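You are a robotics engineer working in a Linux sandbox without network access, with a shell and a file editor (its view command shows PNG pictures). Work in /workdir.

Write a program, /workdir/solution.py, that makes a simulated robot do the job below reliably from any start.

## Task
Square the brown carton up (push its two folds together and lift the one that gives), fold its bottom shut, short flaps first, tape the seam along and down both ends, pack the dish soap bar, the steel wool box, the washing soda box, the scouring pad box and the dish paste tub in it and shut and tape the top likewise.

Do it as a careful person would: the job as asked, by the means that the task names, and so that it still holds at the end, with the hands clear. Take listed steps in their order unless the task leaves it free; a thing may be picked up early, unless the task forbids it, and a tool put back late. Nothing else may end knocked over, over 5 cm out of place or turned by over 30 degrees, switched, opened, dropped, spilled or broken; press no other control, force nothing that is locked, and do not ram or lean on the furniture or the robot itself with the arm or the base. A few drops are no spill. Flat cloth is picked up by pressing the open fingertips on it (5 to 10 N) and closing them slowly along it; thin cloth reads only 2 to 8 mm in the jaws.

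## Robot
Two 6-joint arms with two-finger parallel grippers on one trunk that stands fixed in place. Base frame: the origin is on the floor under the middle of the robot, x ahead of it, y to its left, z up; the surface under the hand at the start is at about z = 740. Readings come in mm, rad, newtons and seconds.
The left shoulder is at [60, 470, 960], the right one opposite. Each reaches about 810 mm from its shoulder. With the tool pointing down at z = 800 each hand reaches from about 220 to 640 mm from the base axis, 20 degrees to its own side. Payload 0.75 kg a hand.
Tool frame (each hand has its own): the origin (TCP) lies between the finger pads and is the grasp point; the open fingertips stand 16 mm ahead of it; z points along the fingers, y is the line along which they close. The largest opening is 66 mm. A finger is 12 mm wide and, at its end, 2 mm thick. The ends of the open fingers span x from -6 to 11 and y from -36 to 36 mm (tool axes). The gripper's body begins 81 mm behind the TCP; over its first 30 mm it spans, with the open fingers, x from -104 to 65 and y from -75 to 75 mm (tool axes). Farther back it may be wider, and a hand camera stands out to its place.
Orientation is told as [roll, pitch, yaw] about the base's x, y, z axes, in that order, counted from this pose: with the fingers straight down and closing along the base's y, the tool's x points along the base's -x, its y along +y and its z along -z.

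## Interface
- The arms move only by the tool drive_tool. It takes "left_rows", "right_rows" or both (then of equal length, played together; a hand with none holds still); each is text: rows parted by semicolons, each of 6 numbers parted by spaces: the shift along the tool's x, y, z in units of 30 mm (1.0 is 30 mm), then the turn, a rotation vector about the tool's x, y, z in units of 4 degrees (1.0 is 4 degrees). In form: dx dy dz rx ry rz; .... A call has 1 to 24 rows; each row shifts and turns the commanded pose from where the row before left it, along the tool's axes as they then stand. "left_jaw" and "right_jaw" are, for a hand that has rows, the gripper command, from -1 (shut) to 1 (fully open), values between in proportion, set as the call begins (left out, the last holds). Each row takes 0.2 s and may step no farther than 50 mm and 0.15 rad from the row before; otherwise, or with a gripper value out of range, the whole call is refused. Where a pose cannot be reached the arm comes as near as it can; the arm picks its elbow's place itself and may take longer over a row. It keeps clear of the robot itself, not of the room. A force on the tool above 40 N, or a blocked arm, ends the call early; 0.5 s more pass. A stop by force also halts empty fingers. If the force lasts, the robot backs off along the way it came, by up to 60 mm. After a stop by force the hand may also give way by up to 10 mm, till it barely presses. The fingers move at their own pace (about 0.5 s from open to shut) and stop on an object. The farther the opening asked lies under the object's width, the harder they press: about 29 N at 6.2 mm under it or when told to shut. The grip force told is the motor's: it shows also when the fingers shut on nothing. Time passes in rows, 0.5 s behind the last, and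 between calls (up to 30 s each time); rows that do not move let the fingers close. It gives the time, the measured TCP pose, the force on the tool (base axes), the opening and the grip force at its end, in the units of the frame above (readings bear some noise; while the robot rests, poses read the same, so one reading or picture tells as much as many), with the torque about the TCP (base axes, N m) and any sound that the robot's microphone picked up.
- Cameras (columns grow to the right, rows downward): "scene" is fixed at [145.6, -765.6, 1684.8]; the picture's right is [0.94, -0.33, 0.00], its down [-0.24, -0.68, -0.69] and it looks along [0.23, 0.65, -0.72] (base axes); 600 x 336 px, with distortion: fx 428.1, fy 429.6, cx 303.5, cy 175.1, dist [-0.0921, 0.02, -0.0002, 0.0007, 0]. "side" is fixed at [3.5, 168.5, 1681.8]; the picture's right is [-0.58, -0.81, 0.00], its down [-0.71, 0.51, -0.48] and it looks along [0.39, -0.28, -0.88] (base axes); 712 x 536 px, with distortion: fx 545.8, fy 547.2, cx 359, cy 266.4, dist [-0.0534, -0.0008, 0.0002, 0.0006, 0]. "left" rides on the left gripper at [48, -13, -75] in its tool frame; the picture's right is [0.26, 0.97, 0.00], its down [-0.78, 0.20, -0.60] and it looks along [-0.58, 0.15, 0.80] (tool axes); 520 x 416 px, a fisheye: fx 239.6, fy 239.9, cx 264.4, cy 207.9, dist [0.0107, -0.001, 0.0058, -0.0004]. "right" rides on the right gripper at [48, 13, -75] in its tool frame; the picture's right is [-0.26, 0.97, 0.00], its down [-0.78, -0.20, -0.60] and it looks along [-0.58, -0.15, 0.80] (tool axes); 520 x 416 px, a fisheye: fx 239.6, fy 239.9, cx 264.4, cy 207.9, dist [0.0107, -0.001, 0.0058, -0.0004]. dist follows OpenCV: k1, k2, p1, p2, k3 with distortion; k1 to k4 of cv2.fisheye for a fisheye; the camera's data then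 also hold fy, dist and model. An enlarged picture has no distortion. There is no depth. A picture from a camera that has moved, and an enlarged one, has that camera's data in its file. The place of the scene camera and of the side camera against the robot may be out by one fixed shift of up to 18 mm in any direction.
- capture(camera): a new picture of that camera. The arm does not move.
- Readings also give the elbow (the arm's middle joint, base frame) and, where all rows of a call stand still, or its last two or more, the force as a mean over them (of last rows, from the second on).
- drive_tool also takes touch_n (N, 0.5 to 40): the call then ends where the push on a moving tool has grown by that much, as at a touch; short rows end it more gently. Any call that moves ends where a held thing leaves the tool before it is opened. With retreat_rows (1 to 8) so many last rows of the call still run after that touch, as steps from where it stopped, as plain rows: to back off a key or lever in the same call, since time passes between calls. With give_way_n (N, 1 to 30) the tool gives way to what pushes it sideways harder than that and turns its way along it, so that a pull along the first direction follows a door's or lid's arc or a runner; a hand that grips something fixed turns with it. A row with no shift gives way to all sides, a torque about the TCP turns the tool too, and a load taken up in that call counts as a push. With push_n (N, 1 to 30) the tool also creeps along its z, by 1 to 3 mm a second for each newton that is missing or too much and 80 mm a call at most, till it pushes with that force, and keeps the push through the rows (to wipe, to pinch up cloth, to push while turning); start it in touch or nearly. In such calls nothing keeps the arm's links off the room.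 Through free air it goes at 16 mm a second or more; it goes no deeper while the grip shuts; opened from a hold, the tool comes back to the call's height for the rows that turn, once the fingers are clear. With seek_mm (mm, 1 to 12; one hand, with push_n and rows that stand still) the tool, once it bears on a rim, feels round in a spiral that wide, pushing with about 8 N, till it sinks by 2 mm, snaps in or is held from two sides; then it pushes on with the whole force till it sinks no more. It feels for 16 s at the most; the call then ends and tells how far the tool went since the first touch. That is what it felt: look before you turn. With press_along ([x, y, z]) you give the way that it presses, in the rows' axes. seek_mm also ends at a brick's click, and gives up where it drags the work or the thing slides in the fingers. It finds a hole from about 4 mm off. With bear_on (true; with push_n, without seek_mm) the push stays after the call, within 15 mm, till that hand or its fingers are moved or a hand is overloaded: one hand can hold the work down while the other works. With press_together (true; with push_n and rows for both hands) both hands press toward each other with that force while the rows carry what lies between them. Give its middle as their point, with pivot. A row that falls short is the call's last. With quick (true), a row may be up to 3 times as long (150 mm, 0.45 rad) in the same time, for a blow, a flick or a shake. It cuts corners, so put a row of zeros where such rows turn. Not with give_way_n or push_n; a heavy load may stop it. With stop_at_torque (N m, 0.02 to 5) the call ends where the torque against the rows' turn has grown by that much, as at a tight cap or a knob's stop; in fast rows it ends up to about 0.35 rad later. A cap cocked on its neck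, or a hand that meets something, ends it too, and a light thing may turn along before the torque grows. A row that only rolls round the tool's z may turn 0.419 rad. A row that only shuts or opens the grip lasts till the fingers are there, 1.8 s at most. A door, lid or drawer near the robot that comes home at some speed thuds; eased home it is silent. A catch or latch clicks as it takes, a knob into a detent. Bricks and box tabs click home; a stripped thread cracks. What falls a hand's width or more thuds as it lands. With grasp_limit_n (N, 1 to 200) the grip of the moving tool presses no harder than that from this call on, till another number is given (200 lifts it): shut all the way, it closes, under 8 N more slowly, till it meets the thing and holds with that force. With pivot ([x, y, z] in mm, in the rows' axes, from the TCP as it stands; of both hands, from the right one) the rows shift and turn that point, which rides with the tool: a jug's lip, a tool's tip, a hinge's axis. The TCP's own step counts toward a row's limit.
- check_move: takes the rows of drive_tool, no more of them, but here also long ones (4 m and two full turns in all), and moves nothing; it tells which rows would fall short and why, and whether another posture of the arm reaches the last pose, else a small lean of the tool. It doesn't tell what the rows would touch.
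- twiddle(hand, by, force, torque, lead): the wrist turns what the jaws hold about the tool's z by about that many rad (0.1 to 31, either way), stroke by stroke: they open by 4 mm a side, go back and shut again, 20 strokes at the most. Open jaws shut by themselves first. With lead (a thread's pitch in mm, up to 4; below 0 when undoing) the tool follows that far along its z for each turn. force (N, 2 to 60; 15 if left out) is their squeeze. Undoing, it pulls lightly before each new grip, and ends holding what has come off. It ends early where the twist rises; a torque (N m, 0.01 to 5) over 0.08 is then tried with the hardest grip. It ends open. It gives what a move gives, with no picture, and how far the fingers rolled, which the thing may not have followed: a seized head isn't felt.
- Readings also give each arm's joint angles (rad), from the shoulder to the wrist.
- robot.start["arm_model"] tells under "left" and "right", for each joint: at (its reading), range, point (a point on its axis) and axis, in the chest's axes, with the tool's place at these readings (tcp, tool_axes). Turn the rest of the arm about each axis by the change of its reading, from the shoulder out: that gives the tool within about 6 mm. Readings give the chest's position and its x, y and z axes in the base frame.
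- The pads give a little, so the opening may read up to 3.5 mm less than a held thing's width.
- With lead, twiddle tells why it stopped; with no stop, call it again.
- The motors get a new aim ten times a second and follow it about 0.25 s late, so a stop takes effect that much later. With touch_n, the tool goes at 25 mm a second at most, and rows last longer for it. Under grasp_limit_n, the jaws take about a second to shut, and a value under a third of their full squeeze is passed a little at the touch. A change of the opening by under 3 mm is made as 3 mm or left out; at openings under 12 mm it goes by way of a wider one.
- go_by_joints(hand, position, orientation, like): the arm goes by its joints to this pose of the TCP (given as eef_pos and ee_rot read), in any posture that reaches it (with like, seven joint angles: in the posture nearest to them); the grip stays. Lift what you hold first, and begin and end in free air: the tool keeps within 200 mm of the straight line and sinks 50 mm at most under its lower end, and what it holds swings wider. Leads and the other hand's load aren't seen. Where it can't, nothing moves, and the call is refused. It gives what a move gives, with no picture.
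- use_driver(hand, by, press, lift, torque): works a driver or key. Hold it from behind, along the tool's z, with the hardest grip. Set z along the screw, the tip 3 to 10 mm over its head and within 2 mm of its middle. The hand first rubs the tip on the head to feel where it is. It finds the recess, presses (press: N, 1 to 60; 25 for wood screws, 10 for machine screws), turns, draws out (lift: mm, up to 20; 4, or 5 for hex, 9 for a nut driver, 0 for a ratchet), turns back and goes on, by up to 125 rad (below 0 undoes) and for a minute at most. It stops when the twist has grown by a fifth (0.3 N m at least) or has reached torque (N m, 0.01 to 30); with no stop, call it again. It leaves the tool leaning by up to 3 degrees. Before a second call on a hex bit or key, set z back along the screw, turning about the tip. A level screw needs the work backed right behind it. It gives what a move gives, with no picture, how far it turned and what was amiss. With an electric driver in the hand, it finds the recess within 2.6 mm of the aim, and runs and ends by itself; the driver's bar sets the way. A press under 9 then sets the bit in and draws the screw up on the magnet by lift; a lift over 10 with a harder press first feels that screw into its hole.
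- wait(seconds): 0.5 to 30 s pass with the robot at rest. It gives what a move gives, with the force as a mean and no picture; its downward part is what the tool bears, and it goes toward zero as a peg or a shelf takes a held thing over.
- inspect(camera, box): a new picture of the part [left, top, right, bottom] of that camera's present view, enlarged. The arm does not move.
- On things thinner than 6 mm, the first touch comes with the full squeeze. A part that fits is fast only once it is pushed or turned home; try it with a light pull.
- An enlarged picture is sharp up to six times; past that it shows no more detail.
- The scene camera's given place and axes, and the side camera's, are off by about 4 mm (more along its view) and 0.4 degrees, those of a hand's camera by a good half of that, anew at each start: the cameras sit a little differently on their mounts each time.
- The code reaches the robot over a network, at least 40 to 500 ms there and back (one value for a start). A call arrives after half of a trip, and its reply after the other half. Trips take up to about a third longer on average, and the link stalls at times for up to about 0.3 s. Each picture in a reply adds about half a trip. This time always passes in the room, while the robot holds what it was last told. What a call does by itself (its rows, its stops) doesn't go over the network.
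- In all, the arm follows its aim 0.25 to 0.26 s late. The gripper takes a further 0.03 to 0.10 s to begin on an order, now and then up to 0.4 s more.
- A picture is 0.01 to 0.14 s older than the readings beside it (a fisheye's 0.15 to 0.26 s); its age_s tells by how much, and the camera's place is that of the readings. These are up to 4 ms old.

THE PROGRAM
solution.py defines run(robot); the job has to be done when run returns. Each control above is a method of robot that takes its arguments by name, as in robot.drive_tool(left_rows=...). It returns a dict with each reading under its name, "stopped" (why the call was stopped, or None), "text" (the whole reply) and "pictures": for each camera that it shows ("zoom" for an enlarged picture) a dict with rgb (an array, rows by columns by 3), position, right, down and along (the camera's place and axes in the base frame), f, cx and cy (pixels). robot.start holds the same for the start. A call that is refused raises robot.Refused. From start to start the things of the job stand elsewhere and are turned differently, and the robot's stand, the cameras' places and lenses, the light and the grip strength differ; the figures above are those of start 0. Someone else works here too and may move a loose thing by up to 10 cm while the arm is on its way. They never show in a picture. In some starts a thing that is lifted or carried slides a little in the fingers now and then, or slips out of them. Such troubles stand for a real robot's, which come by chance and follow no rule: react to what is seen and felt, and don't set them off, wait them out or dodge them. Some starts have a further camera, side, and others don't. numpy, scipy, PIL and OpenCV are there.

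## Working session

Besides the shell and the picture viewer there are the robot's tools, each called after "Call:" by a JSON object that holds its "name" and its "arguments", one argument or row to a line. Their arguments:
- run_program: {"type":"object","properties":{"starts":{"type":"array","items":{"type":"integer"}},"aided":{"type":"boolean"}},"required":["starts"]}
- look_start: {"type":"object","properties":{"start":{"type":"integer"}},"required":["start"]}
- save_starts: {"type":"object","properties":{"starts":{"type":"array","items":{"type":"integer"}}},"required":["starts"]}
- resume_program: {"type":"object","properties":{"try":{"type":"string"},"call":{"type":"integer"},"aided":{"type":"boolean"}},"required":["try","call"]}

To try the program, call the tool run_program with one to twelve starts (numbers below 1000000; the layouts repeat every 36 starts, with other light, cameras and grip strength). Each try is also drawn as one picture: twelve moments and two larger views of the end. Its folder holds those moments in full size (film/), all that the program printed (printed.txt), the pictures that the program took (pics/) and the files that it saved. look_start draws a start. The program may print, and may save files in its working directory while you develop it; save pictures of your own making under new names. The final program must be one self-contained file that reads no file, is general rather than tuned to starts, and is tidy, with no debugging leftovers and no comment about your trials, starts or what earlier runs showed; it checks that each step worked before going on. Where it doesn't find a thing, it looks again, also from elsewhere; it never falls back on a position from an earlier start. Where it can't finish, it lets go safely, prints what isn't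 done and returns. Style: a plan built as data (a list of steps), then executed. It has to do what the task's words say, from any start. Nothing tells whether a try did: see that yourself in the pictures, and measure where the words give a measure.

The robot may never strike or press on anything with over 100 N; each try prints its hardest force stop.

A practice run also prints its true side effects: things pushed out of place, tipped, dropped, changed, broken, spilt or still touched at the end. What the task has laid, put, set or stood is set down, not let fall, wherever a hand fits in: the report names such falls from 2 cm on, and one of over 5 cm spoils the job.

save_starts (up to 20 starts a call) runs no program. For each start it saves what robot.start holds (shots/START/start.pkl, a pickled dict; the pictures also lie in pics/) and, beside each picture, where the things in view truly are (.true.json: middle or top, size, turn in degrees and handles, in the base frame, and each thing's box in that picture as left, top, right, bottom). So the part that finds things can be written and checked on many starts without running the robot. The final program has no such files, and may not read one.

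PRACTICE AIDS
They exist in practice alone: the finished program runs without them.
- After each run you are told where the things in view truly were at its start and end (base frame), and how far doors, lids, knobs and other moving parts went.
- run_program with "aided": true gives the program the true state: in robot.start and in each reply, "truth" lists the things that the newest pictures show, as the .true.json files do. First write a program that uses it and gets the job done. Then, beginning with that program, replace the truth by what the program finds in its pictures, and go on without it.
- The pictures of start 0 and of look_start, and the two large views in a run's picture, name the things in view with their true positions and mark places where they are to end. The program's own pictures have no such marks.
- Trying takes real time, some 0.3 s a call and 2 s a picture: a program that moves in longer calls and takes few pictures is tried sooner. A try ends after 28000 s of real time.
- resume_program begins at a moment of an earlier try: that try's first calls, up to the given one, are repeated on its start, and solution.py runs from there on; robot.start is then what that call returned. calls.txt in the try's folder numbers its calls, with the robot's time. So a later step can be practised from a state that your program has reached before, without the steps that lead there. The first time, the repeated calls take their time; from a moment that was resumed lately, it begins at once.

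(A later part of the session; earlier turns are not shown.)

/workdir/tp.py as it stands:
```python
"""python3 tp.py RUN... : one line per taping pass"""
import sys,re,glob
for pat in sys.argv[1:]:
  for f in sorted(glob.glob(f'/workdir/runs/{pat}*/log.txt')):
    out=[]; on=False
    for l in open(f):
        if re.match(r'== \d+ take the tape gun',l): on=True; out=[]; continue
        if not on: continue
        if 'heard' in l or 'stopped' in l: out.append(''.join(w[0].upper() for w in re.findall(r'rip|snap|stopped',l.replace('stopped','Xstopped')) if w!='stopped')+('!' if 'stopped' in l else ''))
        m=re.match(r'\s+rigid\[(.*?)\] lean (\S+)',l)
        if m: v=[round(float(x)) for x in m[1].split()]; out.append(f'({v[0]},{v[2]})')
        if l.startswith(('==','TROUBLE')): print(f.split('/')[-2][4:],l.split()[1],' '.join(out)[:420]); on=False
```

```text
truly, parts that move: brown carton left wall turns from 90 (shut) to 0 (open) degrees: 2 at the start, 2 to 135 on the way, 87.3 at the end; brown carton left top flap turns from 90 (shut) to 0 (open) degrees: 0 at the start, 0 to 146.8 on the way, 90 at the end; brown carton left bottom flap turns from 90 (shut) to 0 (open) degrees: 0 at the start, 0 to 147 on the way, 89.7 at the end; brown carton front top flap turns from 90 (shut) to 0 (open) degrees: 0 at the start, -0.5 to 90.4 on the way, 90.3 at the end; brown carton front bottom flap turns from 90 (shut) to 0 (open) degrees: 0 at the start, -2.3 to 90.4 on the way, 90 at the end; brown carton right bottom flap turns from 90 (shut) to 0 (open) degrees: -0 at the start, -0 to 147.3 on the way, 89.7 at the end; brown carton back bottom flap turns from 90 (shut) to 0 (open) degrees: 0 at the start, -5.7 to 90.4 on the way, 90 at the end; brown carton back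 wall turns from 90 (shut) to 0 (open) degrees: 178 at the start, 45 to 178 on the way, 92.7 at the end
undone: []

start 492: the program ran to its end; ended at 1214 s after 664 calls; force stops 0; side effects: none; picture: runs/072_start492/film.png
truly, at the start (base frame, mm): brown carton middle [308.0, 212.0, 742.0], turned -85.0 degrees; dish soap bar middle [297.0, -90.0, 755.0], turned -92.0 degrees; brown carton inside top [264.0, 208.0, 813.0], turned -85.0 degrees; steel wool box middle [373.0, -79.0, 760.0], turned -95.0 degrees; washing soda box middle [460.0, -71.0, 758.0], turned -87.0 degrees; scouring pad box middle [595.0, -99.0, 759.0], turned -114.0 degrees; dish paste tub middle [596.0, -249.0, 759.0], turned -94.0 degrees; brown carton left top flap middle [388.0, 250.0, 748.0], turned to 0.0 degrees (shut 90.0, open 0.0); brown carton front top flap middle [394.0, 220.0, 742.0], turned to 0.0 degrees (shut 90.0, open 0.0); red tape gun middle [600.0, 167.0, 769.0], turned 94.0 degrees; brown carton left wall middle [306.0, 242.0, 748.0], turned to 2.0 degrees (shut 90.0, open 0.0); purple t-shirt middle [487.0, -505.0, 762.0], its own corners (two of the hem, then the upper outer ends) [[454.0, -525.0, 746.0], [435.0, -514.0, 742.0], [507.0, -558.0, 743.0], [416.0, -457.0, 741.0]], the middle of its top edge [530.0, -488.0, 744.0], 25% lying open; brown carton back top flap middle [407.0, 81.0, 751.0], turned to 0.0 degrees (shut 90.0, open 0.0); brown carton left bottom flap middle [223.0, 234.0, 748.0], turned to 0.0 degrees (shut 90.0, open 0.0); brown carton front bottom flap middle [222.0, 204.0, 742.0], turned to 0.0 degrees (shut 90.0, open 0.0); brown carton back wall middle [321.0, 73.0, 751.0], turned to 178.0 degrees (shut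 90.0, open 0.0)
truly, at the end (base frame, mm): brown carton middle [371.0, 104.0, 792.0], turned -33.0 degrees; dish soap bar middle [296.0, 83.0, 762.0], turned -122.0 degrees; brown carton inside top [332.0, 44.0, 748.0], turned -33.0 degrees; steel wool box middle [409.0, 21.0, 805.0], turned -120.0 degrees; washing soda box middle [351.0, 66.0, 761.0], turned -122.0 degrees; scouring pad box middle [395.0, 21.0, 766.0], turned -121.0 degrees; dish paste tub middle [349.0, 64.0, 798.0], turned -57.0 degrees; brown carton front top flap middle [352.0, 74.0, 843.0], turned to 90.3 degrees (shut 90.0, open 0.0); brown carton left top flap middle [280.0, 80.0, 839.0], turned to 90.0 degrees (shut 90.0, open 0.0); brown carton back top flap middle [318.0, 10.0, 843.0], turned to 90.1 degrees (shut 90.0, open 0.0); brown carton right top flap middle [389.0, 5.0, 839.0], turned to 90.0 degrees (shut 90.0, open 0.0); folded blue t-shirt middle [411.0, -274.0, 770.0], turned -89.0 degrees; brown carton back wall middle [298.0, -20.0, 792.0], turned to 92.7 degrees (shut 90.0, open 0.0); brown carton left wall middle [249.0, 98.0, 792.0], turned to 87.3 degrees (shut 90.0, open 0.0); folded cream t-shirt middle [417.0, -269.0, 750.0], turned -91.0 degrees; brown carton right wall middle [420.0, -14.0, 792.0], turned to 87.3 degrees (shut 90.0, open 0.0)
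truly, parts that move: brown carton left top flap turns from 90 (shut) to 0 (open) degrees: 0 at the start, 0 to 147.4 on the way, 90 at the end; brown carton front top flap turns from 90 (shut) to 0 (open) degrees: 0 at the start, -0.9 to 90.4 on the way, 90.3 at the end; brown carton left wall turns from 90 (shut) to 0 (open) degrees: 2 at the start, 2 to 135 on the way, 87.3 at the end; brown carton back top flap turns from 90 (shut) to 0 (open) degrees: 0 at the start, -0.1 to 90.4 on the way, 90.1 at the end; brown carton left bottom flap turns from 90 (shut) to 0 (open) degrees: 0 at the start, 0 to 146.7 on the way, 89.7 at the end; brown carton front bottom flap turns from 90 (shut) to 0 (open) degrees: 0 at the start, -1.5 to 90.4 on the way, 90 at the end; brown carton back wall turns from 90 (shut) to 0 (open) degrees: 178 at the start, 45 to 178 on the way, 92.7 at the end; brown carton right top flap turns from 90 (shut) to 0 (open) degrees: -0 at the start, -0 to 104.3 on the way, 90 at the end
undone: []

start 514: the program ran to its end; ended at 1117 s after 444 calls; force stops 1, the hardest at 45 N; side effects: none; picture: runs/072_start514/film.png
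truly, at the start (base frame, mm): brown carton middle [373.0, 193.0, 742.0], turned -81.0 degrees; dish soap bar middle [320.0, -115.0, 755.0], turned 85.0 degrees; brown carton inside top [329.0, 186.0, 813.0], turned -81.0 degrees; steel wool box middle [407.0, -114.0, 760.0], turned 84.0 degrees; washing soda box middle [475.0, -113.0, 758.0], turned -90.0 degrees; scouring pad box middle [629.0, -116.0, 759.0], turned -62.0 degrees; dish paste tub middle [674.0, -222.0, 759.0], turned -164.0 degrees; brown carton left wall middle [368.0, 222.0, 748.0], turned to 2.0 degrees (shut 90.0, open 0.0); brown carton left top flap middle [450.0, 235.0, 748.0], turned to 0.0 degrees (shut 90.0, open 0.0); brown carton front top flap middle [458.0, 206.0, 742.0], turned to 0.0 degrees (shut 90.0, open 0.0); brown carton left bottom flap middle [287.0, 210.0, 748.0], turned to 0.0 degrees (shut 90.0, open 0.0); brown carton front bottom flap middle [288.0, 179.0, 742.0], turned to 0.0 degrees (shut 90.0, open 0.0); brown carton back wall middle [395.0, 55.0, 751.0], turned to 178.0 degrees (shut 90.0, open 0.0); brown carton back top flap middle [480.0, 68.0, 751.0], turned to 0.0 degrees (shut 90.0, open 0.0); brown carton back bottom flap middle [309.0, 41.0, 751.0], turned to 0.0 degrees (shut 90.0, open 0.0); purple t-shirt middle [537.0, -555.0, 762.0], its own corners (two of the hem, then the upper outer ends) [[504.0, -575.0, 746.0], [486.0, -564.0, 742.0], [557.0, -608.0, 743.0], [466.0, -506.0, 741.0]], the middle of its top edge [580.0, -538.0, 744.0], 25% lying open
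truly, at the end (base frame, mm): brown carton middle [373.0, 193.0, 742.0], turned -81.0 degrees; dish soap bar middle [392.0, -113.0, 765.0], turned 106.0 degrees; brown carton inside top [329.0, 186.0, 813.0], turned -81.0 degrees; steel wool box middle [646.0, -367.0, 760.0], turned -10.0 degrees; washing soda box middle [339.0, -223.0, 758.0], turned -117.0 degrees; scouring pad box middle [629.0, -286.0, 759.0], turned 166.0 degrees; dish paste tub middle [674.0, -222.0, 759.0], turned -164.0 degrees; brown carton left wall middle [368.0, 222.0, 748.0], turned to 2.0 degrees (shut 90.0, open 0.0); brown carton left bottom flap middle [287.0, 210.0, 748.0], turned to 0.0 degrees (shut 90.0, open 0.0); brown carton left top flap middle [450.0, 235.0, 748.0], turned to 0.0 degrees (shut 90.0, open 0.0); brown carton front bottom flap middle [288.0, 179.0, 742.0], turned to 0.0 degrees (shut 90.0, open 0.0); folded blue t-shirt middle [461.0, -324.0, 770.0], turned -89.0 degrees; brown carton front top flap middle [458.0, 206.0, 742.0], turned to 0.0 degrees (shut 90.0, open 0.0); folded cream t-shirt middle [467.0, -318.0, 750.0], turned -91.0 degrees; brown carton back wall middle [395.0, 55.0, 751.0], turned to 178.0 degrees (shut 90.0, open 0.0); brown carton back bottom flap middle [309.0, 41.0, 751.0], turned to 0.0 degrees (shut 90.0, open 0.0)
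truly, parts that move: brown carton left wall turns from 90 (shut) to 0 (open) degrees: 2 at the start, 2 to 2 on the way, 2 at the end; brown carton left top flap turns from 90 (shut) to 0 (open) degrees: 0 at the start, 0 to 0 on the way, 0 at the end; brown carton front top flap turns from 90 (shut) to 0 (open) degrees: 0 at the start, 0 to 0 on the way, 0 at the end; brown carton left bottom flap turns from 90 (shut) to 0 (open) degrees: 0 at the start, 0 to 0 on the way, 0 at the end; brown carton front bottom flap turns from 90 (shut) to 0 (open) degrees: 0 at the start, 0 to 0 on the way, 0 at the end; brown carton back wall turns from 90 (shut) to 0 (open) degrees: 178 at the start, 178 to 178 on the way, 178 at the end; brown carton back top flap turns from 90 (shut) to 0 (open) degrees: 0 at the start, 0 to 0 on the way, 0 at the end; brown carton back bottom flap turns from 90 (shut) to 0 (open) degrees: 0 at the start, 0 to 0 on the way, 0 at the end
undone: ['clear the work area', 'square the carton up', 'stand it bottom up']

start 545: the program ran to its end; ended at 695 s after 332 calls; force stops 3, the hardest at 40 N; side effects: none; picture: runs/072_start545/film.png
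truly, at the start (base frame, mm): brown carton middle [447.0, 58.0, 742.0], turned -92.0 degrees; dish soap bar middle [378.0, -247.0, 755.0], turned -82.0 degrees; brown carton inside top [402.0, 59.0, 813.0], turned -92.0 degrees; steel wool box middle [464.0, -244.0, 760.0], turned -96.0 degrees; washing soda box middle [544.0, -248.0, 758.0], turned -97.0 degrees; scouring pad box middle [633.0, -245.0, 759.0], turned -101.0 degrees; dish paste tub middle [723.0, -293.0, 759.0], turned -69.0 degrees; brown carton left bottom flap middle [365.0, 90.0, 748.0], turned to 0.0 degrees (shut 90.0, open 0.0); brown carton front bottom flap middle [360.0, 60.0, 742.0], turned to 0.0 degrees (shut 90.0, open 0.0); brown carton left wall middle [447.0, 88.0, 748.0], turned to 2.0 degrees (shut 90.0, open 0.0); brown carton back bottom flap middle [356.0, -79.0, 751.0], turned to 0.0 degrees (shut 90.0, open 0.0); brown carton left top flap middle [530.0, 86.0, 748.0], turned to 0.0 degrees (shut 90.0, open 0.0); brown carton back wall middle [442.0, -82.0, 751.0], turned to 178.0 degrees (shut 90.0, open 0.0); brown carton front top flap middle [533.0, 55.0, 742.0], turned to 0.0 degrees (shut 90.0, open 0.0); folded blue t-shirt middle [511.0, -424.0, 770.0], turned -89.0 degrees; brown carton back top flap middle [529.0, -85.0, 751.0], turned to 0.0 degrees (shut 90.0, open 0.0)
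truly, at the end (base frame, mm): brown carton middle [343.0, -33.0, 861.0], turned -43.0 degrees; dish soap bar middle [378.0, -247.0, 755.0], turned -82.0 degrees; brown carton inside top [391.0, 20.0, 906.0], turned -43.0 degrees; steel wool box middle [465.0, -241.0, 760.0], turned -96.0 degrees; washing soda box middle [693.0, -441.0, 758.0], turned -175.0 degrees; scouring pad box middle [690.0, -364.0, 759.0], turned 171.0 degrees; dish paste tub middle [723.0, -293.0, 759.0], turned -69.0 degrees; brown carton left bottom flap middle [344.0, 62.0, 908.0], turned to 90.0 degrees (shut 90.0, open 0.0); brown carton front bottom flap middle [367.0, -7.0, 912.0], turned to 90.2 degrees (shut 90.0, open 0.0); brown carton right bottom flap middle [443.0, -26.0, 908.0], turned to 90.0 degrees (shut 90.0, open 0.0); brown carton left wall middle [319.0, 87.0, 861.0], turned to 87.6 degrees (shut 90.0, open 0.0); brown carton back bottom flap middle [420.0, 43.0, 912.0], turned to 90.3 degrees (shut 90.0, open 0.0); brown carton right wall middle [469.0, -51.0, 861.0], turned to 87.6 degrees (shut 90.0, open 0.0); brown carton back wall middle [444.0, 69.0, 861.0], turned to 92.4 degrees (shut 90.0, open 0.0); brown carton left top flap middle [319.0, 87.0, 779.0], turned to 0.0 degrees (shut 90.0, open 0.0); red tape gun middle [550.0, -195.0, 786.0], turned 128.0 degrees
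truly, parts that move: brown carton left bottom flap turns from 90 (shut) to 0 (open) degrees: 0 at the start, 0 to 147.3 on the way, 90 at the end; brown carton front bottom flap turns from 90 (shut) to 0 (open) degrees: 0 at the start, 0 to 90.4 on the way, 90.2 at the end; brown carton left wall turns from 90 (shut) to 0 (open) degrees: 2 at the start, 2 to 135 on the way, 87.6 at the end; brown carton back bottom flap turns from 90 (shut) to 0 (open) degrees: 0 at the start, -11.3 to 90.4 on the way, 90.3 at the end; brown carton left top flap turns from 90 (shut) to 0 (open) degrees: 0 at the start, 0 to 0.1 on the way, 0 at the end; brown carton back wall turns from 90 (shut) to 0 (open) degrees: 178 at the start, 45 to 178 on the way, 92.4 at the end; brown carton front top flap turns from 90 (shut) to 0 (open) degrees: 0 at the start, 0 to 8.1 on the way, 3.9 at the end; brown carton back top flap turns from 90 (shut) to 0 (open) degrees: 0 at the start, 0 to 6.5 on the way, 1.7 at the end
undone: ['lay the tape gun ready for the bottom', 'fold the long bottom flaps', 'take the tape gun for the bottom']

start 598: the program ran to its end; ended at 1149 s after 619 calls; force stops 0; side effects: none; picture: runs/072_start598/film.png
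truly, at the start (base frame, mm): dish soap bar middle [331.0, -239.0, 755.0], turned -134.0 degrees; brown carton inside top [426.0, 101.0, 813.0], turned -100.0 degrees; steel wool box middle [426.0, -202.0, 760.0], turned -106.0 degrees; washing soda box middle [507.0, -212.0, 758.0], turned -96.0 degrees; scouring pad box middle [587.0, -255.0, 759.0], turned -91.0 degrees; dish paste tub middle [686.0, -267.0, 759.0], turned 128.0 degrees; folded blue t-shirt middle [461.0, -424.0, 770.0], turned -89.0 degrees; folded cream t-shirt middle [467.0, -419.0, 750.0], turned -91.0 degrees; brown carton left bottom flap middle [394.0, 138.0, 748.0], turned to 0.0 degrees (shut 90.0, open 0.0); brown carton front bottom flap middle [385.0, 109.0, 742.0], turned to 0.0 degrees (shut 90.0, open 0.0); brown carton right wall middle [440.0, -74.0, 744.0], turned to 2.0 degrees (shut 90.0, open 0.0); brown carton right top flap middle [521.0, -88.0, 744.0], turned to -0.0 degrees (shut 90.0, open 0.0); brown carton left wall middle [475.0, 123.0, 748.0], turned to 2.0 degrees (shut 90.0, open 0.0); brown carton back bottom flap middle [360.0, -29.0, 751.0], turned to 0.0 degrees (shut 90.0, open 0.0); brown carton back wall middle [445.0, -44.0, 751.0], turned to 178.0 degrees (shut 90.0, open 0.0); brown carton right bottom flap middle [359.0, -59.0, 744.0], turned to -0.0 degrees (shut 90.0, open 0.0)
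truly, at the end (base frame, mm): brown carton middle [399.0, 67.0, 792.0], turned -43.0 degrees; brown carton inside top [349.0, 15.0, 748.0], turned -43.0 degrees; steel wool box middle [418.0, -21.0, 805.0], turned -131.0 degrees; washing soda box middle [372.0, 26.0, 761.0], turned -132.0 degrees; scouring pad box middle [412.0, -22.0, 766.0], turned -132.0 degrees; dish paste tub middle [370.0, 34.0, 798.0], turned 160.0 degrees; brown carton right top flap middle [399.0, -34.0, 839.0], turned to 90.0 degrees (shut 90.0, open 0.0); brown carton back top flap middle [329.0, -16.0, 843.0], turned to 90.1 degrees (shut 90.0, open 0.0); brown carton left top flap middle [304.0, 59.0, 839.0], turned to 90.0 degrees (shut 90.0, open 0.0); brown carton front top flap middle [374.0, 41.0, 843.0], turned to 90.3 degrees (shut 90.0, open 0.0); brown carton back wall middle [305.0, -42.0, 792.0], turned to 92.7 degrees (shut 90.0, open 0.0); brown carton right wall middle [426.0, -57.0, 792.0], turned to 87.3 degrees (shut 90.0, open 0.0); brown carton left wall middle [277.0, 83.0, 792.0], turned to 87.3 degrees (shut 90.0, open 0.0); brown carton back bottom flap middle [329.0, -16.0, 742.0], turned to 90.0 degrees (shut 90.0, open 0.0); folded blue t-shirt middle [461.0, -424.0, 770.0], turned -89.0 degrees; brown carton left bottom flap middle [304.0, 59.0, 745.0], turned to 89.7 degrees (shut 90.0, open 0.0)
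truly, parts that move: brown carton left bottom flap turns from 90 (shut) to 0 (open) degrees: 0 at the start, 0 to 147.4 on the way, 89.7 at the end; brown carton front bottom flap turns from 90 (shut) to 0 (open) degrees: 0 at the start, 0 to 90.4 on the way, 90 at the end; brown carton right wall turns from 90 (shut) to 0 (open) degrees: 2 at the start, 2 to 135 on the way, 87.3 at the end; brown carton right top flap turns from 90 (shut) to 0 (open) degrees: -0 at the start, -0 to 103.5 on the way, 90 at the end; brown carton left wall turns from 90 (shut) to 0 (open) degrees: 2 at the start, 2 to 135 on the way, 87.3 at the end; brown carton back bottom flap turns from 90 (shut) to 0 (open) degrees: 0 at the start, -8.5 to 90.4 on the way, 90 at the end; brown carton back wall turns from 90 (shut) to 0 (open) degrees: 178 at the start, 45 to 178 on the way, 92.7 at the end; brown carton right bottom flap turns from 90 (shut) to 0 (open) degrees: -0 at the start, -0 to 147.6 on the way, 89.7 at the end
undone: []

start 620: the program ran to its end; ended at 1428 s after 697 calls; force stops 0; side effects: ct pads broken; picture: runs/072_start620/film.png
truly, at the start (base frame, mm): brown carton middle [449.0, 155.0, 742.0], turned -77.0 degrees; dish soap bar middle [328.0, -123.0, 755.0], turned -84.0 degrees; brown carton inside top [405.0, 145.0, 813.0], turned -77.0 degrees; steel wool box middle [411.0, -150.0, 760.0], turned -84.0 degrees; washing soda box middle [534.0, -158.0, 758.0], turned 81.0 degrees; scouring pad box middle [724.0, -210.0, 759.0], turned 122.0 degrees; dish paste tub middle [618.0, -151.0, 759.0], turned -69.0 degrees; brown carton back bottom flap middle [396.0, -1.0, 751.0], turned to 0.0 degrees (shut 90.0, open 0.0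); brown carton back wall middle [480.0, 19.0, 751.0], turned to 178.0 degrees (shut 90.0, open 0.0); brown carton left bottom flap middle [362.0, 166.0, 748.0], turned to 0.0 degrees (shut 90.0, open 0.0); brown carton front bottom flap middle [365.0, 135.0, 742.0], turned to 0.0 degrees (shut 90.0, open 0.0); folded blue t-shirt middle [461.0, -324.0, 770.0], turned -89.0 degrees; folded cream t-shirt middle [467.0, -319.0, 750.0], turned -91.0 degrees; brown carton left wall middle [442.0, 184.0, 748.0], turned to 2.0 degrees (shut 90.0, open 0.0); brown carton back top flap middle [564.0, 38.0, 751.0], turned to 0.0 degrees (shut 90.0, open 0.0); brown carton left top flap middle [522.0, 203.0, 748.0], turned to 0.0 degrees (shut 90.0, open 0.0)
truly, at the end (base frame, mm): brown carton middle [402.0, 70.0, 792.0], turned -43.0 degrees; dish soap bar middle [320.0, 63.0, 762.0], turned -131.0 degrees; brown carton inside top [353.0, 18.0, 748.0], turned -43.0 degrees; washing soda box middle [372.0, 35.0, 761.0], turned 49.0 degrees; scouring pad box middle [416.0, -12.0, 766.0], turned -131.0 degrees; dish paste tub middle [374.0, 36.0, 798.0], turned -51.0 degrees; brown carton right top flap middle [402.0, -31.0, 839.0], turned to 90.0 degrees (shut 90.0, open 0.0); brown carton back top flap middle [332.0, -12.0, 843.0], turned to 90.1 degrees (shut 90.0, open 0.0); brown carton left top flap middle [308.0, 63.0, 839.0], turned to 90.0 degrees (shut 90.0, open 0.0); brown carton front top flap middle [377.0, 44.0, 843.0], turned to 90.3 degrees (shut 90.0, open 0.0); brown carton back wall middle [308.0, -38.0, 792.0], turned to 92.7 degrees (shut 90.0, open 0.0); brown carton right wall middle [429.0, -54.0, 792.0], turned to 87.3 degrees (shut 90.0, open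 0.0); brown carton left wall middle [281.0, 86.0, 792.0], turned to 87.3 degrees (shut 90.0, open 0.0); folded blue t-shirt middle [461.0, -324.0, 770.0], turned -89.0 degrees; folded cream t-shirt middle [467.0, -319.0, 750.0], turned -91.0 degrees; brown carton back bottom flap middle [332.0, -12.0, 742.0], turned to 90.0 degrees (shut 90.0, open 0.0)
truly, parts that move: brown carton back bottom flap turns from 90 (shut) to 0 (open) degrees: 0 at the start, -6.3 to 90.4 on the way, 90 at the end; brown carton back wall turns from 90 (shut) to 0 (open) degrees: 178 at the start, 45 to 178 on the way, 92.7 at the end; brown carton left bottom flap turns from 90 (shut) to 0 (open) degrees: 0 at the start, 0 to 146.6 on the way, 89.7 at the end; brown carton front bottom flap turns from 90 (shut) to 0 (open) degrees: 0 at the start, -1.5 to 90.5 on the way, 90 at the end; brown carton left wall turns from 90 (shut) to 0 (open) degrees: 2 at the start, 2 to 135 on the way, 87.3 at the end; brown carton back top flap turns from 90 (shut) to 0 (open) degrees: 0 at the start, -0.2 to 90.4 on the way, 90.1 at the end; brown carton left top flap turns from 90 (shut) to 0 (open) degrees: 0 at the start, 0 to 147.1 on the way, 90 at the end; brown carton front top flap turns from 90 (shut) to 0 (open) degrees: 0 at the start, -1.8 to 90.4 on the way, 90.3 at the end
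undone: []

start 657: the program ran to its end; ended at 1192 s after 650 calls; force stops 0; side effects: none; picture: runs/072_start657/film.png
truly, at the start (base frame, mm): brown carton middle [391.0, 25.0, 742.0], turned -97.0 degrees; dish soap bar middle [300.0, -273.0, 755.0], turned -92.0 degrees; brown carton inside top [347.0, 31.0, 813.0], turned -97.0 degrees; steel wool box middle [392.0, -272.0, 760.0], turned -70.0 degrees; washing soda box middle [615.0, -294.0, 758.0], turned 95.0 degrees; scouring pad box middle [541.0, -250.0, 759.0], turned -98.0 degrees; dish paste tub middle [689.0, -299.0, 759.0], turned -2.0 degrees; folded blue t-shirt middle [411.0, -474.0, 770.0], turned -89.0 degrees; brown carton right wall middle [369.0, -144.0, 744.0], turned to 2.0 degrees (shut 90.0, open 0.0); brown carton left bottom flap middle [313.0, 65.0, 748.0], turned to 0.0 degrees (shut 90.0, open 0.0); brown carton left wall middle [395.0, 55.0, 748.0], turned to 2.0 degrees (shut 90.0, open 0.0); folded cream t-shirt middle [417.0, -468.0, 750.0], turned -91.0 degrees; brown carton front bottom flap middle [305.0, 36.0, 742.0], turned to 0.0 degrees (shut 90.0, open 0.0); brown carton back wall middle [373.0, -114.0, 751.0], turned to 178.0 degrees (shut 90.0, open 0.0); brown carton right bottom flap middle [287.0, -133.0, 744.0], turned to -0.0 degrees (shut 90.0, open 0.0); brown carton back top flap middle [459.0, -125.0, 751.0], turned to 0.0 degrees (shut 90.0, open 0.0)
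truly, at the end (base frame, mm): brown carton middle [396.0, 62.0, 792.0], turned -45.0 degrees; dish soap bar middle [315.0, 53.0, 762.0], turned -132.0 degrees; brown carton inside top [346.0, 11.0, 748.0], turned -45.0 degrees; steel wool box middle [415.0, -27.0, 805.0], turned -132.0 degrees; washing soda box middle [365.0, 25.0, 761.0], turned 49.0 degrees; scouring pad box middle [407.0, -24.0, 766.0], turned -132.0 degrees; dish paste tub middle [365.0, 24.0, 798.0], turned 30.0 degrees; brown carton right top flap middle [394.0, -39.0, 839.0], turned to 90.0 degrees (shut 90.0, open 0.0); brown carton back top flap middle [325.0, -19.0, 843.0], turned to 90.1 degrees (shut 90.0, open 0.0); brown carton left top flap middle [302.0, 56.0, 839.0], turned to 90.0 degrees (shut 90.0, open 0.0); brown carton front top flap middle [371.0, 36.0, 843.0], turned to 90.3 degrees (shut 90.0, open 0.0); brown carton back wall middle [300.0, -45.0, 792.0], turned to 92.7 degrees (shut 90.0, open 0.0); brown carton right wall middle [421.0, -63.0, 792.0], turned to 87.3 degrees (shut 90.0, open 0.0); brown carton left wall middle [275.0, 80.0, 792.0], turned to 87.3 degrees (shut 90.0, open 0.0); brown carton back bottom flap middle [325.0, -19.0, 742.0], turned to 90.0 degrees (shut 90.0, open 0.0); brown carton left bottom flap middle [302.0, 56.0, 745.0], turned to 89.7 degrees (shut 90.0, open 0.0)
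truly, parts that move: brown carton right wall turns from 90 (shut) to 0 (open) degrees: 2 at the start, 2 to 135 on the way, 87.3 at the end; brown carton left bottom flap turns from 90 (shut) to 0 (open) degrees: 0 at the start, 0 to 148.1 on the way, 89.7 at the end; brown carton left wall turns from 90 (shut) to 0 (open) degrees: 2 at the start, 2 to 135 on the way, 87.3 at the end; brown carton front bottom flap turns from 90 (shut) to 0 (open) degrees: 0 at the start, 0 to 90.4 on the way, 90 at the end; brown carton back wall turns from 90 (shut) to 0 (open) degrees: 178 at the start, 45 to 178 on the way, 92.7 at the end; brown carton right bottom flap turns from 90 (shut) to 0 (open) degrees: -0 at the start, -0 to 147.7 on the way, 89.7 at the end; brown carton back top flap turns from 90 (shut) to 0 (open) degrees: 0 at the start, -1.2 to 90.6 on the way, 90.1 at the end; brown carton back bottom flap turns from 90 (shut) to 0 (open) degrees: 0 at the start, -9.2 to 90.4 on the way, 90 at the end
undone: []

start 704: the program ran to its end; ended at 1158 s after 573 calls; force stops 0; side effects: none; picture: runs/072_start704/film.png
truly, at the start (base frame, mm): brown carton middle [441.0, 70.0, 742.0], turned -90.0 degrees; dish soap bar middle [344.0, -255.0, 755.0], turned -88.0 degrees; brown carton inside top [396.0, 70.0, 813.0], turned -90.0 degrees; steel wool box middle [425.0, -255.0, 760.0], turned -92.0 degrees; washing soda box middle [506.0, -255.0, 758.0], turned -89.0 degrees; scouring pad box middle [587.0, -255.0, 759.0], turned -91.0 degrees; dish paste tub middle [650.0, -343.0, 759.0], turned -104.0 degrees; brown carton left bottom flap middle [359.0, 100.0, 748.0], turned to 0.0 degrees (shut 90.0, open 0.0); brown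 carton front bottom flap middle [355.0, 70.0, 742.0], turned to 0.0 degrees (shut 90.0, open 0.0); brown carton back bottom flap middle [355.0, -70.0, 751.0], turned to 0.0 degrees (shut 90.0, open 0.0); brown carton left wall middle [441.0, 100.0, 748.0], turned to 2.0 degrees (shut 90.0, open 0.0); brown carton back wall middle [441.0, -70.0, 751.0], turned to 178.0 degrees (shut 90.0, open 0.0); brown carton left top flap middle [523.0, 100.0, 748.0], turned to 0.0 degrees (shut 90.0, open 0.0); brown carton front top flap middle [527.0, 70.0, 742.0], turned to 0.0 degrees (shut 90.0, open 0.0); brown carton back top flap middle [527.0, -70.0, 751.0], turned to 0.0 degrees (shut 90.0, open 0.0); folded blue t-shirt middle [461.0, -424.0, 770.0], turned -89.0 degrees
truly, at the end (base frame, mm): brown carton middle [393.0, 66.0, 792.0], turned -43.0 degrees; dish soap bar middle [312.0, 58.0, 762.0], turned -130.0 degrees; brown carton inside top [344.0, 14.0, 748.0], turned -43.0 degrees; steel wool box middle [414.0, -22.0, 805.0], turned -131.0 degrees; washing soda box middle [362.0, 30.0, 761.0], turned -129.0 degrees; scouring pad box middle [400.0, -18.0, 766.0], turned -133.0 degrees; dish paste tub middle [365.0, 33.0, 798.0], turned -66.0 degrees; brown carton right top flap middle [393.0, -35.0, 839.0], turned to 90.0 degrees (shut 90.0, open 0.0); brown carton back top flap middle [323.0, -16.0, 843.0], turned to 90.1 degrees (shut 90.0, open 0.0); brown carton left top flap middle [299.0, 58.0, 839.0], turned to 90.0 degrees (shut 90.0, open 0.0); brown carton front top flap middle [369.0, 40.0, 843.0], turned to 90.3 degrees (shut 90.0, open 0.0); brown carton back wall middle [299.0, -42.0, 792.0], turned to 92.6 degrees (shut 90.0, open 0.0); brown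 carton right wall middle [420.0, -58.0, 792.0], turned to 87.4 degrees (shut 90.0, open 0.0); brown carton left wall middle [272.0, 82.0, 792.0], turned to 87.4 degrees (shut 90.0, open 0.0); brown carton back bottom flap middle [323.0, -16.0, 742.0], turned to 90.0 degrees (shut 90.0, open 0.0); folded blue t-shirt middle [461.0, -424.0, 770.0], turned -89.0 degrees
truly, parts that move: brown carton left bottom flap turns from 90 (shut) to 0 (open) degrees: 0 at the start, 0 to 147.5 on the way, 89.7 at the end; brown carton front bottom flap turns from 90 (shut) to 0 (open) degrees: 0 at the start, 0 to 90.4 on the way, 90 at the end; brown carton back bottom flap turns from 90 (shut) to 0 (open) degrees: 0 at the start, -10.3 to 90.4 on the way, 90 at the end; brown carton left wall turns from 90 (shut) to 0 (open) degrees: 2 at the start, 2 to 135 on the way, 87.4 at the end; brown carton back wall turns from 90 (shut) to 0 (open) degrees: 178 at the start, 45 to 178 on the way, 92.6 at the end; brown carton left top flap turns from 90 (shut) to 0 (open) degrees: 0 at the start, 0 to 147.2 on the way, 90 at the end; brown carton front top flap turns from 90 (shut) to 0 (open) degrees: 0 at the start, -0.9 to 90.4 on the way, 90.3 at the end; brown carton back top flap turns from 90 (shut) to 0 (open) degrees: 0 at the start, 0 to 90.4 on the way, 90.1 at the end
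undone: []

start 749: the program ran to its end; ended at 1094 s after 599 calls; force stops 0; side effects: none; picture: runs/072_start749/film.png
truly, at the start (base frame, mm): brown carton middle [418.0, 59.0, 742.0], turned -64.0 degrees; dish soap bar middle [330.0, -236.0, 755.0], turned -141.0 degrees; brown carton inside top [378.0, 39.0, 813.0], turned -64.0 degrees; steel wool box middle [425.0, -255.0, 760.0], turned -92.0 degrees; washing soda box middle [509.0, -222.0, 758.0], turned -113.0 degrees; scouring pad box middle [593.0, -255.0, 759.0], turned -88.0 degrees; dish paste tub middle [716.0, -270.0, 759.0], turned 28.0 degrees; brown carton right bottom flap middle [420.0, -130.0, 744.0], turned to -0.0 degrees (shut 90.0, open 0.0); brown carton back bottom flap middle [403.0, -104.0, 751.0], turned to 0.0 degrees (shut 90.0, open 0.0); brown carton left bottom flap middle [331.0, 50.0, 748.0], turned to 0.0 degrees (shut 90.0, open 0.0); brown carton left wall middle [404.0, 86.0, 748.0], turned to 2.0 degrees (shut 90.0, open 0.0); brown carton front bottom flap middle [341.0, 21.0, 742.0], turned to 0.0 degrees (shut 90.0, open 0.0); brown carton right wall middle [494.0, -93.0, 744.0], turned to 2.0 degrees (shut 90.0, open 0.0); folded blue t-shirt middle [461.0, -424.0, 770.0], turned -89.0 degrees; brown carton back wall middle [480.0, -66.0, 751.0], turned to 178.0 degrees (shut 90.0, open 0.0); folded cream t-shirt middle [467.0, -419.0, 750.0], turned -91.0 degrees
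truly, at the end (base frame, mm): brown carton middle [396.0, 68.0, 792.0], turned -44.0 degrees; dish soap bar middle [322.0, 57.0, 762.0], turned -126.0 degrees; brown carton inside top [346.0, 16.0, 748.0], turned -44.0 degrees; steel wool box middle [412.0, -13.0, 805.0], turned -121.0 degrees; washing soda box middle [364.0, 24.0, 761.0], turned -133.0 degrees; scouring pad box middle [411.0, -28.0, 766.0], turned -132.0 degrees; dish paste tub middle [366.0, 34.0, 798.0], turned 60.0 degrees; brown carton right top flap middle [395.0, -33.0, 839.0], turned to 90.0 degrees (shut 90.0, open 0.0); brown carton back top flap middle [326.0, -14.0, 843.0], turned to 90.1 degrees (shut 90.0, open 0.0); brown carton left top flap middle [302.0, 61.0, 839.0], turned to 90.0 degrees (shut 90.0, open 0.0); brown carton front top flap middle [371.0, 42.0, 843.0], turned to 90.3 degrees (shut 90.0, open 0.0); brown carton back wall middle [301.0, -40.0, 792.0], turned to 92.7 degrees (shut 90.0, open 0.0); brown carton right wall middle [422.0, -57.0, 792.0], turned to 87.3 degrees (shut 90.0, open 0.0); brown carton left wall middle [275.0, 84.0, 792.0], turned to 87.3 degrees (shut 90.0, open 0.0); brown carton right bottom flap middle [395.0, -33.0, 745.0], turned to 89.7 degrees (shut 90.0, open 0.0); brown carton back bottom flap middle [326.0, -14.0, 742.0], turned to 90.0 degrees (shut 90.0, open 0.0)
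truly, parts that move: brown carton right bottom flap turns from 90 (shut) to 0 (open) degrees: -0 at the start, -0 to 147.3 on the way, 89.7 at the end; brown carton back bottom flap turns from 90 (shut) to 0 (open) degrees: 0 at the start, -8.9 to 90.4 on the way, 90 at the end; brown carton left bottom flap turns from 90 (shut) to 0 (open) degrees: 0 at the start, 0 to 147.1 on the way, 89.7 at the end; brown carton left wall turns from 90 (shut) to 0 (open) degrees: 2 at the start, 2 to 135 on the way, 87.3 at the end; brown carton front bottom flap turns from 90 (shut) to 0 (open) degrees: 0 at the start, -0.1 to 90.4 on the way, 90 at the end; brown carton right wall turns from 90 (shut) to 0 (open) degrees: 2 at the start, 2 to 135 on the way, 87.3 at the end; brown carton back wall turns from 90 (shut) to 0 (open) degrees: 178 at the start, 45 to 178 on the way, 92.7 at the end; brown carton left top flap turns from 90 (shut) to 0 (open) degrees: 0 at the start, 0 to 147.4 on the way, 90 at the end
undone: []

start 769: the program ran to its end; ended at 1331 s after 685 calls; force stops 0; side effects: ct pads broken; picture: runs/072_start769/film.png
truly, at the start (base frame, mm): brown carton middle [473.0, 154.0, 742.0], turned -86.0 degrees; dish soap bar middle [339.0, -129.0, 755.0], turned -63.0 degrees; brown carton inside top [428.0, 151.0, 813.0], turned -86.0 degrees; steel wool box middle [432.0, -148.0, 760.0], turned -88.0 degrees; washing soda box middle [502.0, -155.0, 758.0], turned 86.0 degrees; scouring pad box middle [579.0, -131.0, 759.0], turned 84.0 degrees; dish paste tub middle [671.0, -181.0, 759.0], turned 50.0 degrees; brown carton left bottom flap middle [388.0, 178.0, 748.0], turned to 0.0 degrees (shut 90.0, open 0.0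); brown carton front bottom flap middle [386.0, 148.0, 742.0], turned to 0.0 degrees (shut 90.0, open 0.0); brown carton left wall middle [470.0, 184.0, 748.0], turned to 2.0 degrees (shut 90.0, open 0.0); brown carton left top flap middle [553.0, 191.0, 748.0], turned to 0.0 degrees (shut 90.0, open 0.0); brown carton back bottom flap middle [397.0, 9.0, 751.0], turned to 0.0 degrees (shut 90.0, open 0.0); brown carton front top flap middle [559.0, 161.0, 742.0], turned to 0.0 degrees (shut 90.0, open 0.0); brown carton back wall middle [483.0, 15.0, 751.0], turned to 178.0 degrees (shut 90.0, open 0.0); brown carton right wall middle [485.0, -15.0, 744.0], turned to 2.0 degrees (shut 90.0, open 0.0); brown carton back top flap middle [569.0, 21.0, 751.0], turned to 0.0 degrees (shut 90.0, open 0.0)
truly, at the end (base frame, mm): brown carton middle [343.0, 71.0, 792.0], turned 0.0 degrees; dish soap bar middle [291.0, 6.0, 762.0], turned -90.0 degrees; brown carton inside top [343.0, -1.0, 748.0], turned 0.0 degrees; steel wool box middle [640.0, -359.0, 760.0], turned 172.0 degrees; washing soda box middle [327.0, -248.0, 758.0], turned 81.0 degrees; scouring pad box middle [690.0, -298.0, 759.0], turned 22.0 degrees; dish paste tub middle [607.0, -216.0, 759.0], turned 54.0 degrees; brown carton back top flap middle [349.0, -73.0, 879.0], turned to -0.5 degrees (shut 90.0, open 0.0); brown carton front top flap middle [343.0, 71.0, 879.0], turned to -0.3 degrees (shut 90.0, open 0.0); brown carton left top flap middle [245.0, -1.0, 875.0], turned to 1.3 degrees (shut 90.0, open 0.0); brown carton right top flap middle [448.0, -1.0, 875.0], turned to 0.0 degrees (shut 90.0, open 0.0); brown carton back wall middle [350.0, -73.0, 792.0], turned to 92.8 degrees (shut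 90.0, open 0.0); folded blue t-shirt middle [461.0, -324.0, 770.0], turned -89.0 degrees; brown carton left wall middle [244.0, -1.0, 792.0], turned to 87.2 degrees (shut 90.0, open 0.0); brown carton right wall middle [448.0, -1.0, 792.0], turned to 87.2 degrees (shut 90.0, open 0.0); folded cream t-shirt middle [467.0, -318.0, 750.0], turned -91.0 degrees
truly, parts that move: brown carton left bottom flap turns from 90 (shut) to 0 (open) degrees: 0 at the start, 0 to 146.9 on the way, 89.9 at the end; brown carton front bottom flap turns from 90 (shut) to 0 (open) degrees: 0 at the start, -1.5 to 90.4 on the way, 90.3 at the end; brown carton left wall turns from 90 (shut) to 0 (open) degrees: 2 at the start, 2 to 135 on the way, 87.2 at the end; brown carton left top flap turns from 90 (shut) to 0 (open) degrees: 0 at the start, 0 to 3.7 on the way, 1.3 at the end; brown carton back bottom flap turns from 90 (shut) to 0 (open) degrees: 0 at the start, -9.6 to 90.4 on the way, 90.1 at the end; brown carton front top flap turns from 90 (shut) to 0 (open) degrees: 0 at the start, -0.3 to 2 on the way, -0.3 at the end; brown carton back wall turns from 90 (shut) to 0 (open) degrees: 178 at the start, 45 to 178 on the way, 92.8 at the end; brown carton right wall turns from 90 (shut) to 0 (open) degrees: 2 at the start, 2 to 135 on the way, 87.2 at the end
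undone: ['pack the scouring pad box at the right end', 'pack the washing soda box between them', 'pack the steel wool box on the scouring pads']
```

```bash
cd /workdir && ls runs | tail -15 && grep TROUBLE runs/072*/log.txt | cut -c1-220 && python3 tp.py 072 && wc -l src/*
```

```text
071_start4
071_start5
071_start9
072_start361
072_start430
072_start447
072_start492
072_start514
072_start545
072_start598
072_start620
072_start657
072_start704
072_start749
072_start769
runs/072_start514/log.txt:TROUBLE in 2 clear the work area : a move was stopped: stopped in row 1 (right hand): the force on the tool passed its limit at 45 N (the readings are from after the stop); the commanded pose is
runs/072_start514/log.txt:TROUBLE in 2 clear the work area : the dish soap bar was not found or does not stay in the fingers call 290 t=692
runs/072_start514/log.txt:TROUBLE in 2 clear the work area : the dish soap bar was not found or does not stay in the fingers call 442 t=1109
runs/072_start545/log.txt:TROUBLE in 9 tape the bottom : a move was stopped: stopped in row 5 (right hand): the force on the tool passed its limit at 40 N (the readings are from after the stop); the commanded pose is now
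runs/072_start545/log.txt:TROUBLE in 6 lay the tape gun ready for the bottom : the tape gun was not found call 311 t=664
runs/072_start545/log.txt:TROUBLE in 6 lay the tape gun ready for the bottom : the tape gun was not found call 321 t=679
runs/072_start545/log.txt:TROUBLE in 6 lay the tape gun ready for the bottom : the tape gun was not found call 331 t=694
runs/072_start657/log.txt:TROUBLE in 7 fold the long bottom flaps : the standing carton was not found call 223 t=440
runs/072_start769/log.txt:TROUBLE in 15 pack the scouring pad box at the right end : the scouring pad box was not found or does not stay in the fingers call 511 t=1050
runs/072_start769/log.txt:TROUBLE in 15 pack the scouring pad box at the right end : the scouring pad box was not found or does not stay in the fingers call 600 t=1191
runs/072_start769/log.txt:TROUBLE in 15 pack the scouring pad box at the right end : the scouring pad box was not found or does not stay in the fingers call 681 t=1323
start361 9 (-127,-73) R (-83,-42) RRR (-60,8) (-99,34) R (-37,9) RR RR (54,8) R R (126,-4) (148,0) R (108,-20) R (107,-57) S (210,-30)
start361 24 (-124,-71) RSR (-89,-46) RRR (-85,-4) (-97,25) R (-36,11) RR RR (49,11) R R (124,-2) (143,-1) R (109,-18) RSR (108,-55) S (212,-30)
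start430 9 (-133,-60) R (-87,-45) RRR (-80,-2) (-99,23) R (-38,12) RR RR (47,12) RR R (118,-2) (139,1) R (106,-21) (106,-55) S (222,-24)
start430 24 (-134,-61) RSR (-91,-49) RR (-90,-13) (-98,20) R (-40,12) RR RR (41,11) RR R (107,5) (135,-2) R (106,-20) SR (106,-55) R S (224,-27)
start447 9 (-133,-58) R (-83,-48) RR (-79,-4) (-96,20) R (-39,12) RR RR (47,10) RR R (121,-5) (138,-1) R (108,-15) R (106,-62) S (226,-17)
start447 24 (-131,-57) RSR (-88,-48) RR (-88,-13) (-96,20) R (-38,12) RR RR (40,10) RR R (115,3) (135,-5) R (106,-17) SR (105,-59) R S (222,-21)
start492 9 (-131,-75) RR (-86,-39) RR (-71,8) (-99,32) R (-41,13) RR RR (46,11) RR R (126,-6) (146,-3) R (107,-17) R (106,-63) S (213,-27)
start492 24 (-128,-74) RSR (-90,-42) RR (-86,1) (-100,31) R (-43,13) RR R (41,9) RR R (121,-2) (147,-2) R (106,-17) SR (106,-57) R S (213,-21)
start545 in (-132,-70) R (-85,-44) RRR (-73,3) (-96,28) R (-37,10) RR R (44,9) RR R (120,-7) (135,-6) R! !
start598 9 (-131,-62) R (-84,-42) RRR (-73,2) (-100,28) R (-39,12) RR R (48,11) RR R (122,-3) (141,2) R (107,-18) (106,-60) S (220,-24)
start598 24 (-127,-64) R (-88,-48) SRR (-87,-8) (-101,26) R (-46,18) RR R (39,12) RR R (111,8) (138,3) R (112,-16) SR (111,-56) R S (222,-23)
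start620 9 (-132,-56) R (-84,-49) RR (-84,-14) (-98,21) R (-36,11) RR RR (51,10) R R (123,-7) (138,-4) R (107,-18) R (106,-62) S (224,-22)
start620 24 (-132,-58) RSR (-89,-48) RR (-88,-11) (-97,21) R (-40,15) RR R (40,12) RRR R (111,8) (137,0) R (109,-18) SR (108,-57) R S (222,-23)
start657 9 (-133,-64) R (-84,-46) RRR (-80,-3) (-98,22) R (-38,12) RR RR (42,11) RR R (119,-4) (140,0) R (107,-20) (107,-59) S (223,-22)
start657 24 (-134,-59) RSR (-86,-48) RR (-86,-13) (-99,21) R (-40,14) RR RR (40,13) R R (118,0) (139,1) R (107,-18) SRR (106,-58) S (223,-23)
start704 9 (-134,-60) R (-84,-47) RR (-84,-12) (-99,22) R (-38,12) RR R (46,11) RR R (119,-4) (138,-2) R (108,-20) (108,-57) S (222,-21)
start704 24 (-135,-62) RSR (-87,-42) RRR (-83,-3) (-96,24) R (-43,12) RR R (38,7) RR RR (104,-1) (130,-9) R (107,-18) SR (107,-57) R S (220,-24)
start749 9 (-133,-61) R (-84,-47) RR (-84,-13) (-95,20) R (-41,12) RR R (48,11) RR R (123,-1) (140,3) R (106,-21) (106,-57) S (223,-23)
start749 24 (-132,-62) RSR (-86,-47) RR (-87,-12) (-95,20) RR (-39,12) RR R (42,10) RR R (121,-3) (140,1) R (106,-19) SR (106,-55) R S (219,-26)
start769 9 (-128,-76) R (-84,-39) RR (-70,5) (-97,30) R (-43,10) RR R (50,9) RR R (126,-7) (145,-4) R (108,-20) R (107,-61) S (213,-29)
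  125 src/a_geometry.py
   98 src/b_arms.py
  189 src/c_rig.py
  157 src/d_shapes.py
  165 src/e_views.py
   78 src/f_calibrate.py
  169 src/g_eyes.py
  401 src/m_job.py
  324 src/n_gun.py
  179 src/o_pack.py
   94 src/z_plan.py
 1979 total
```

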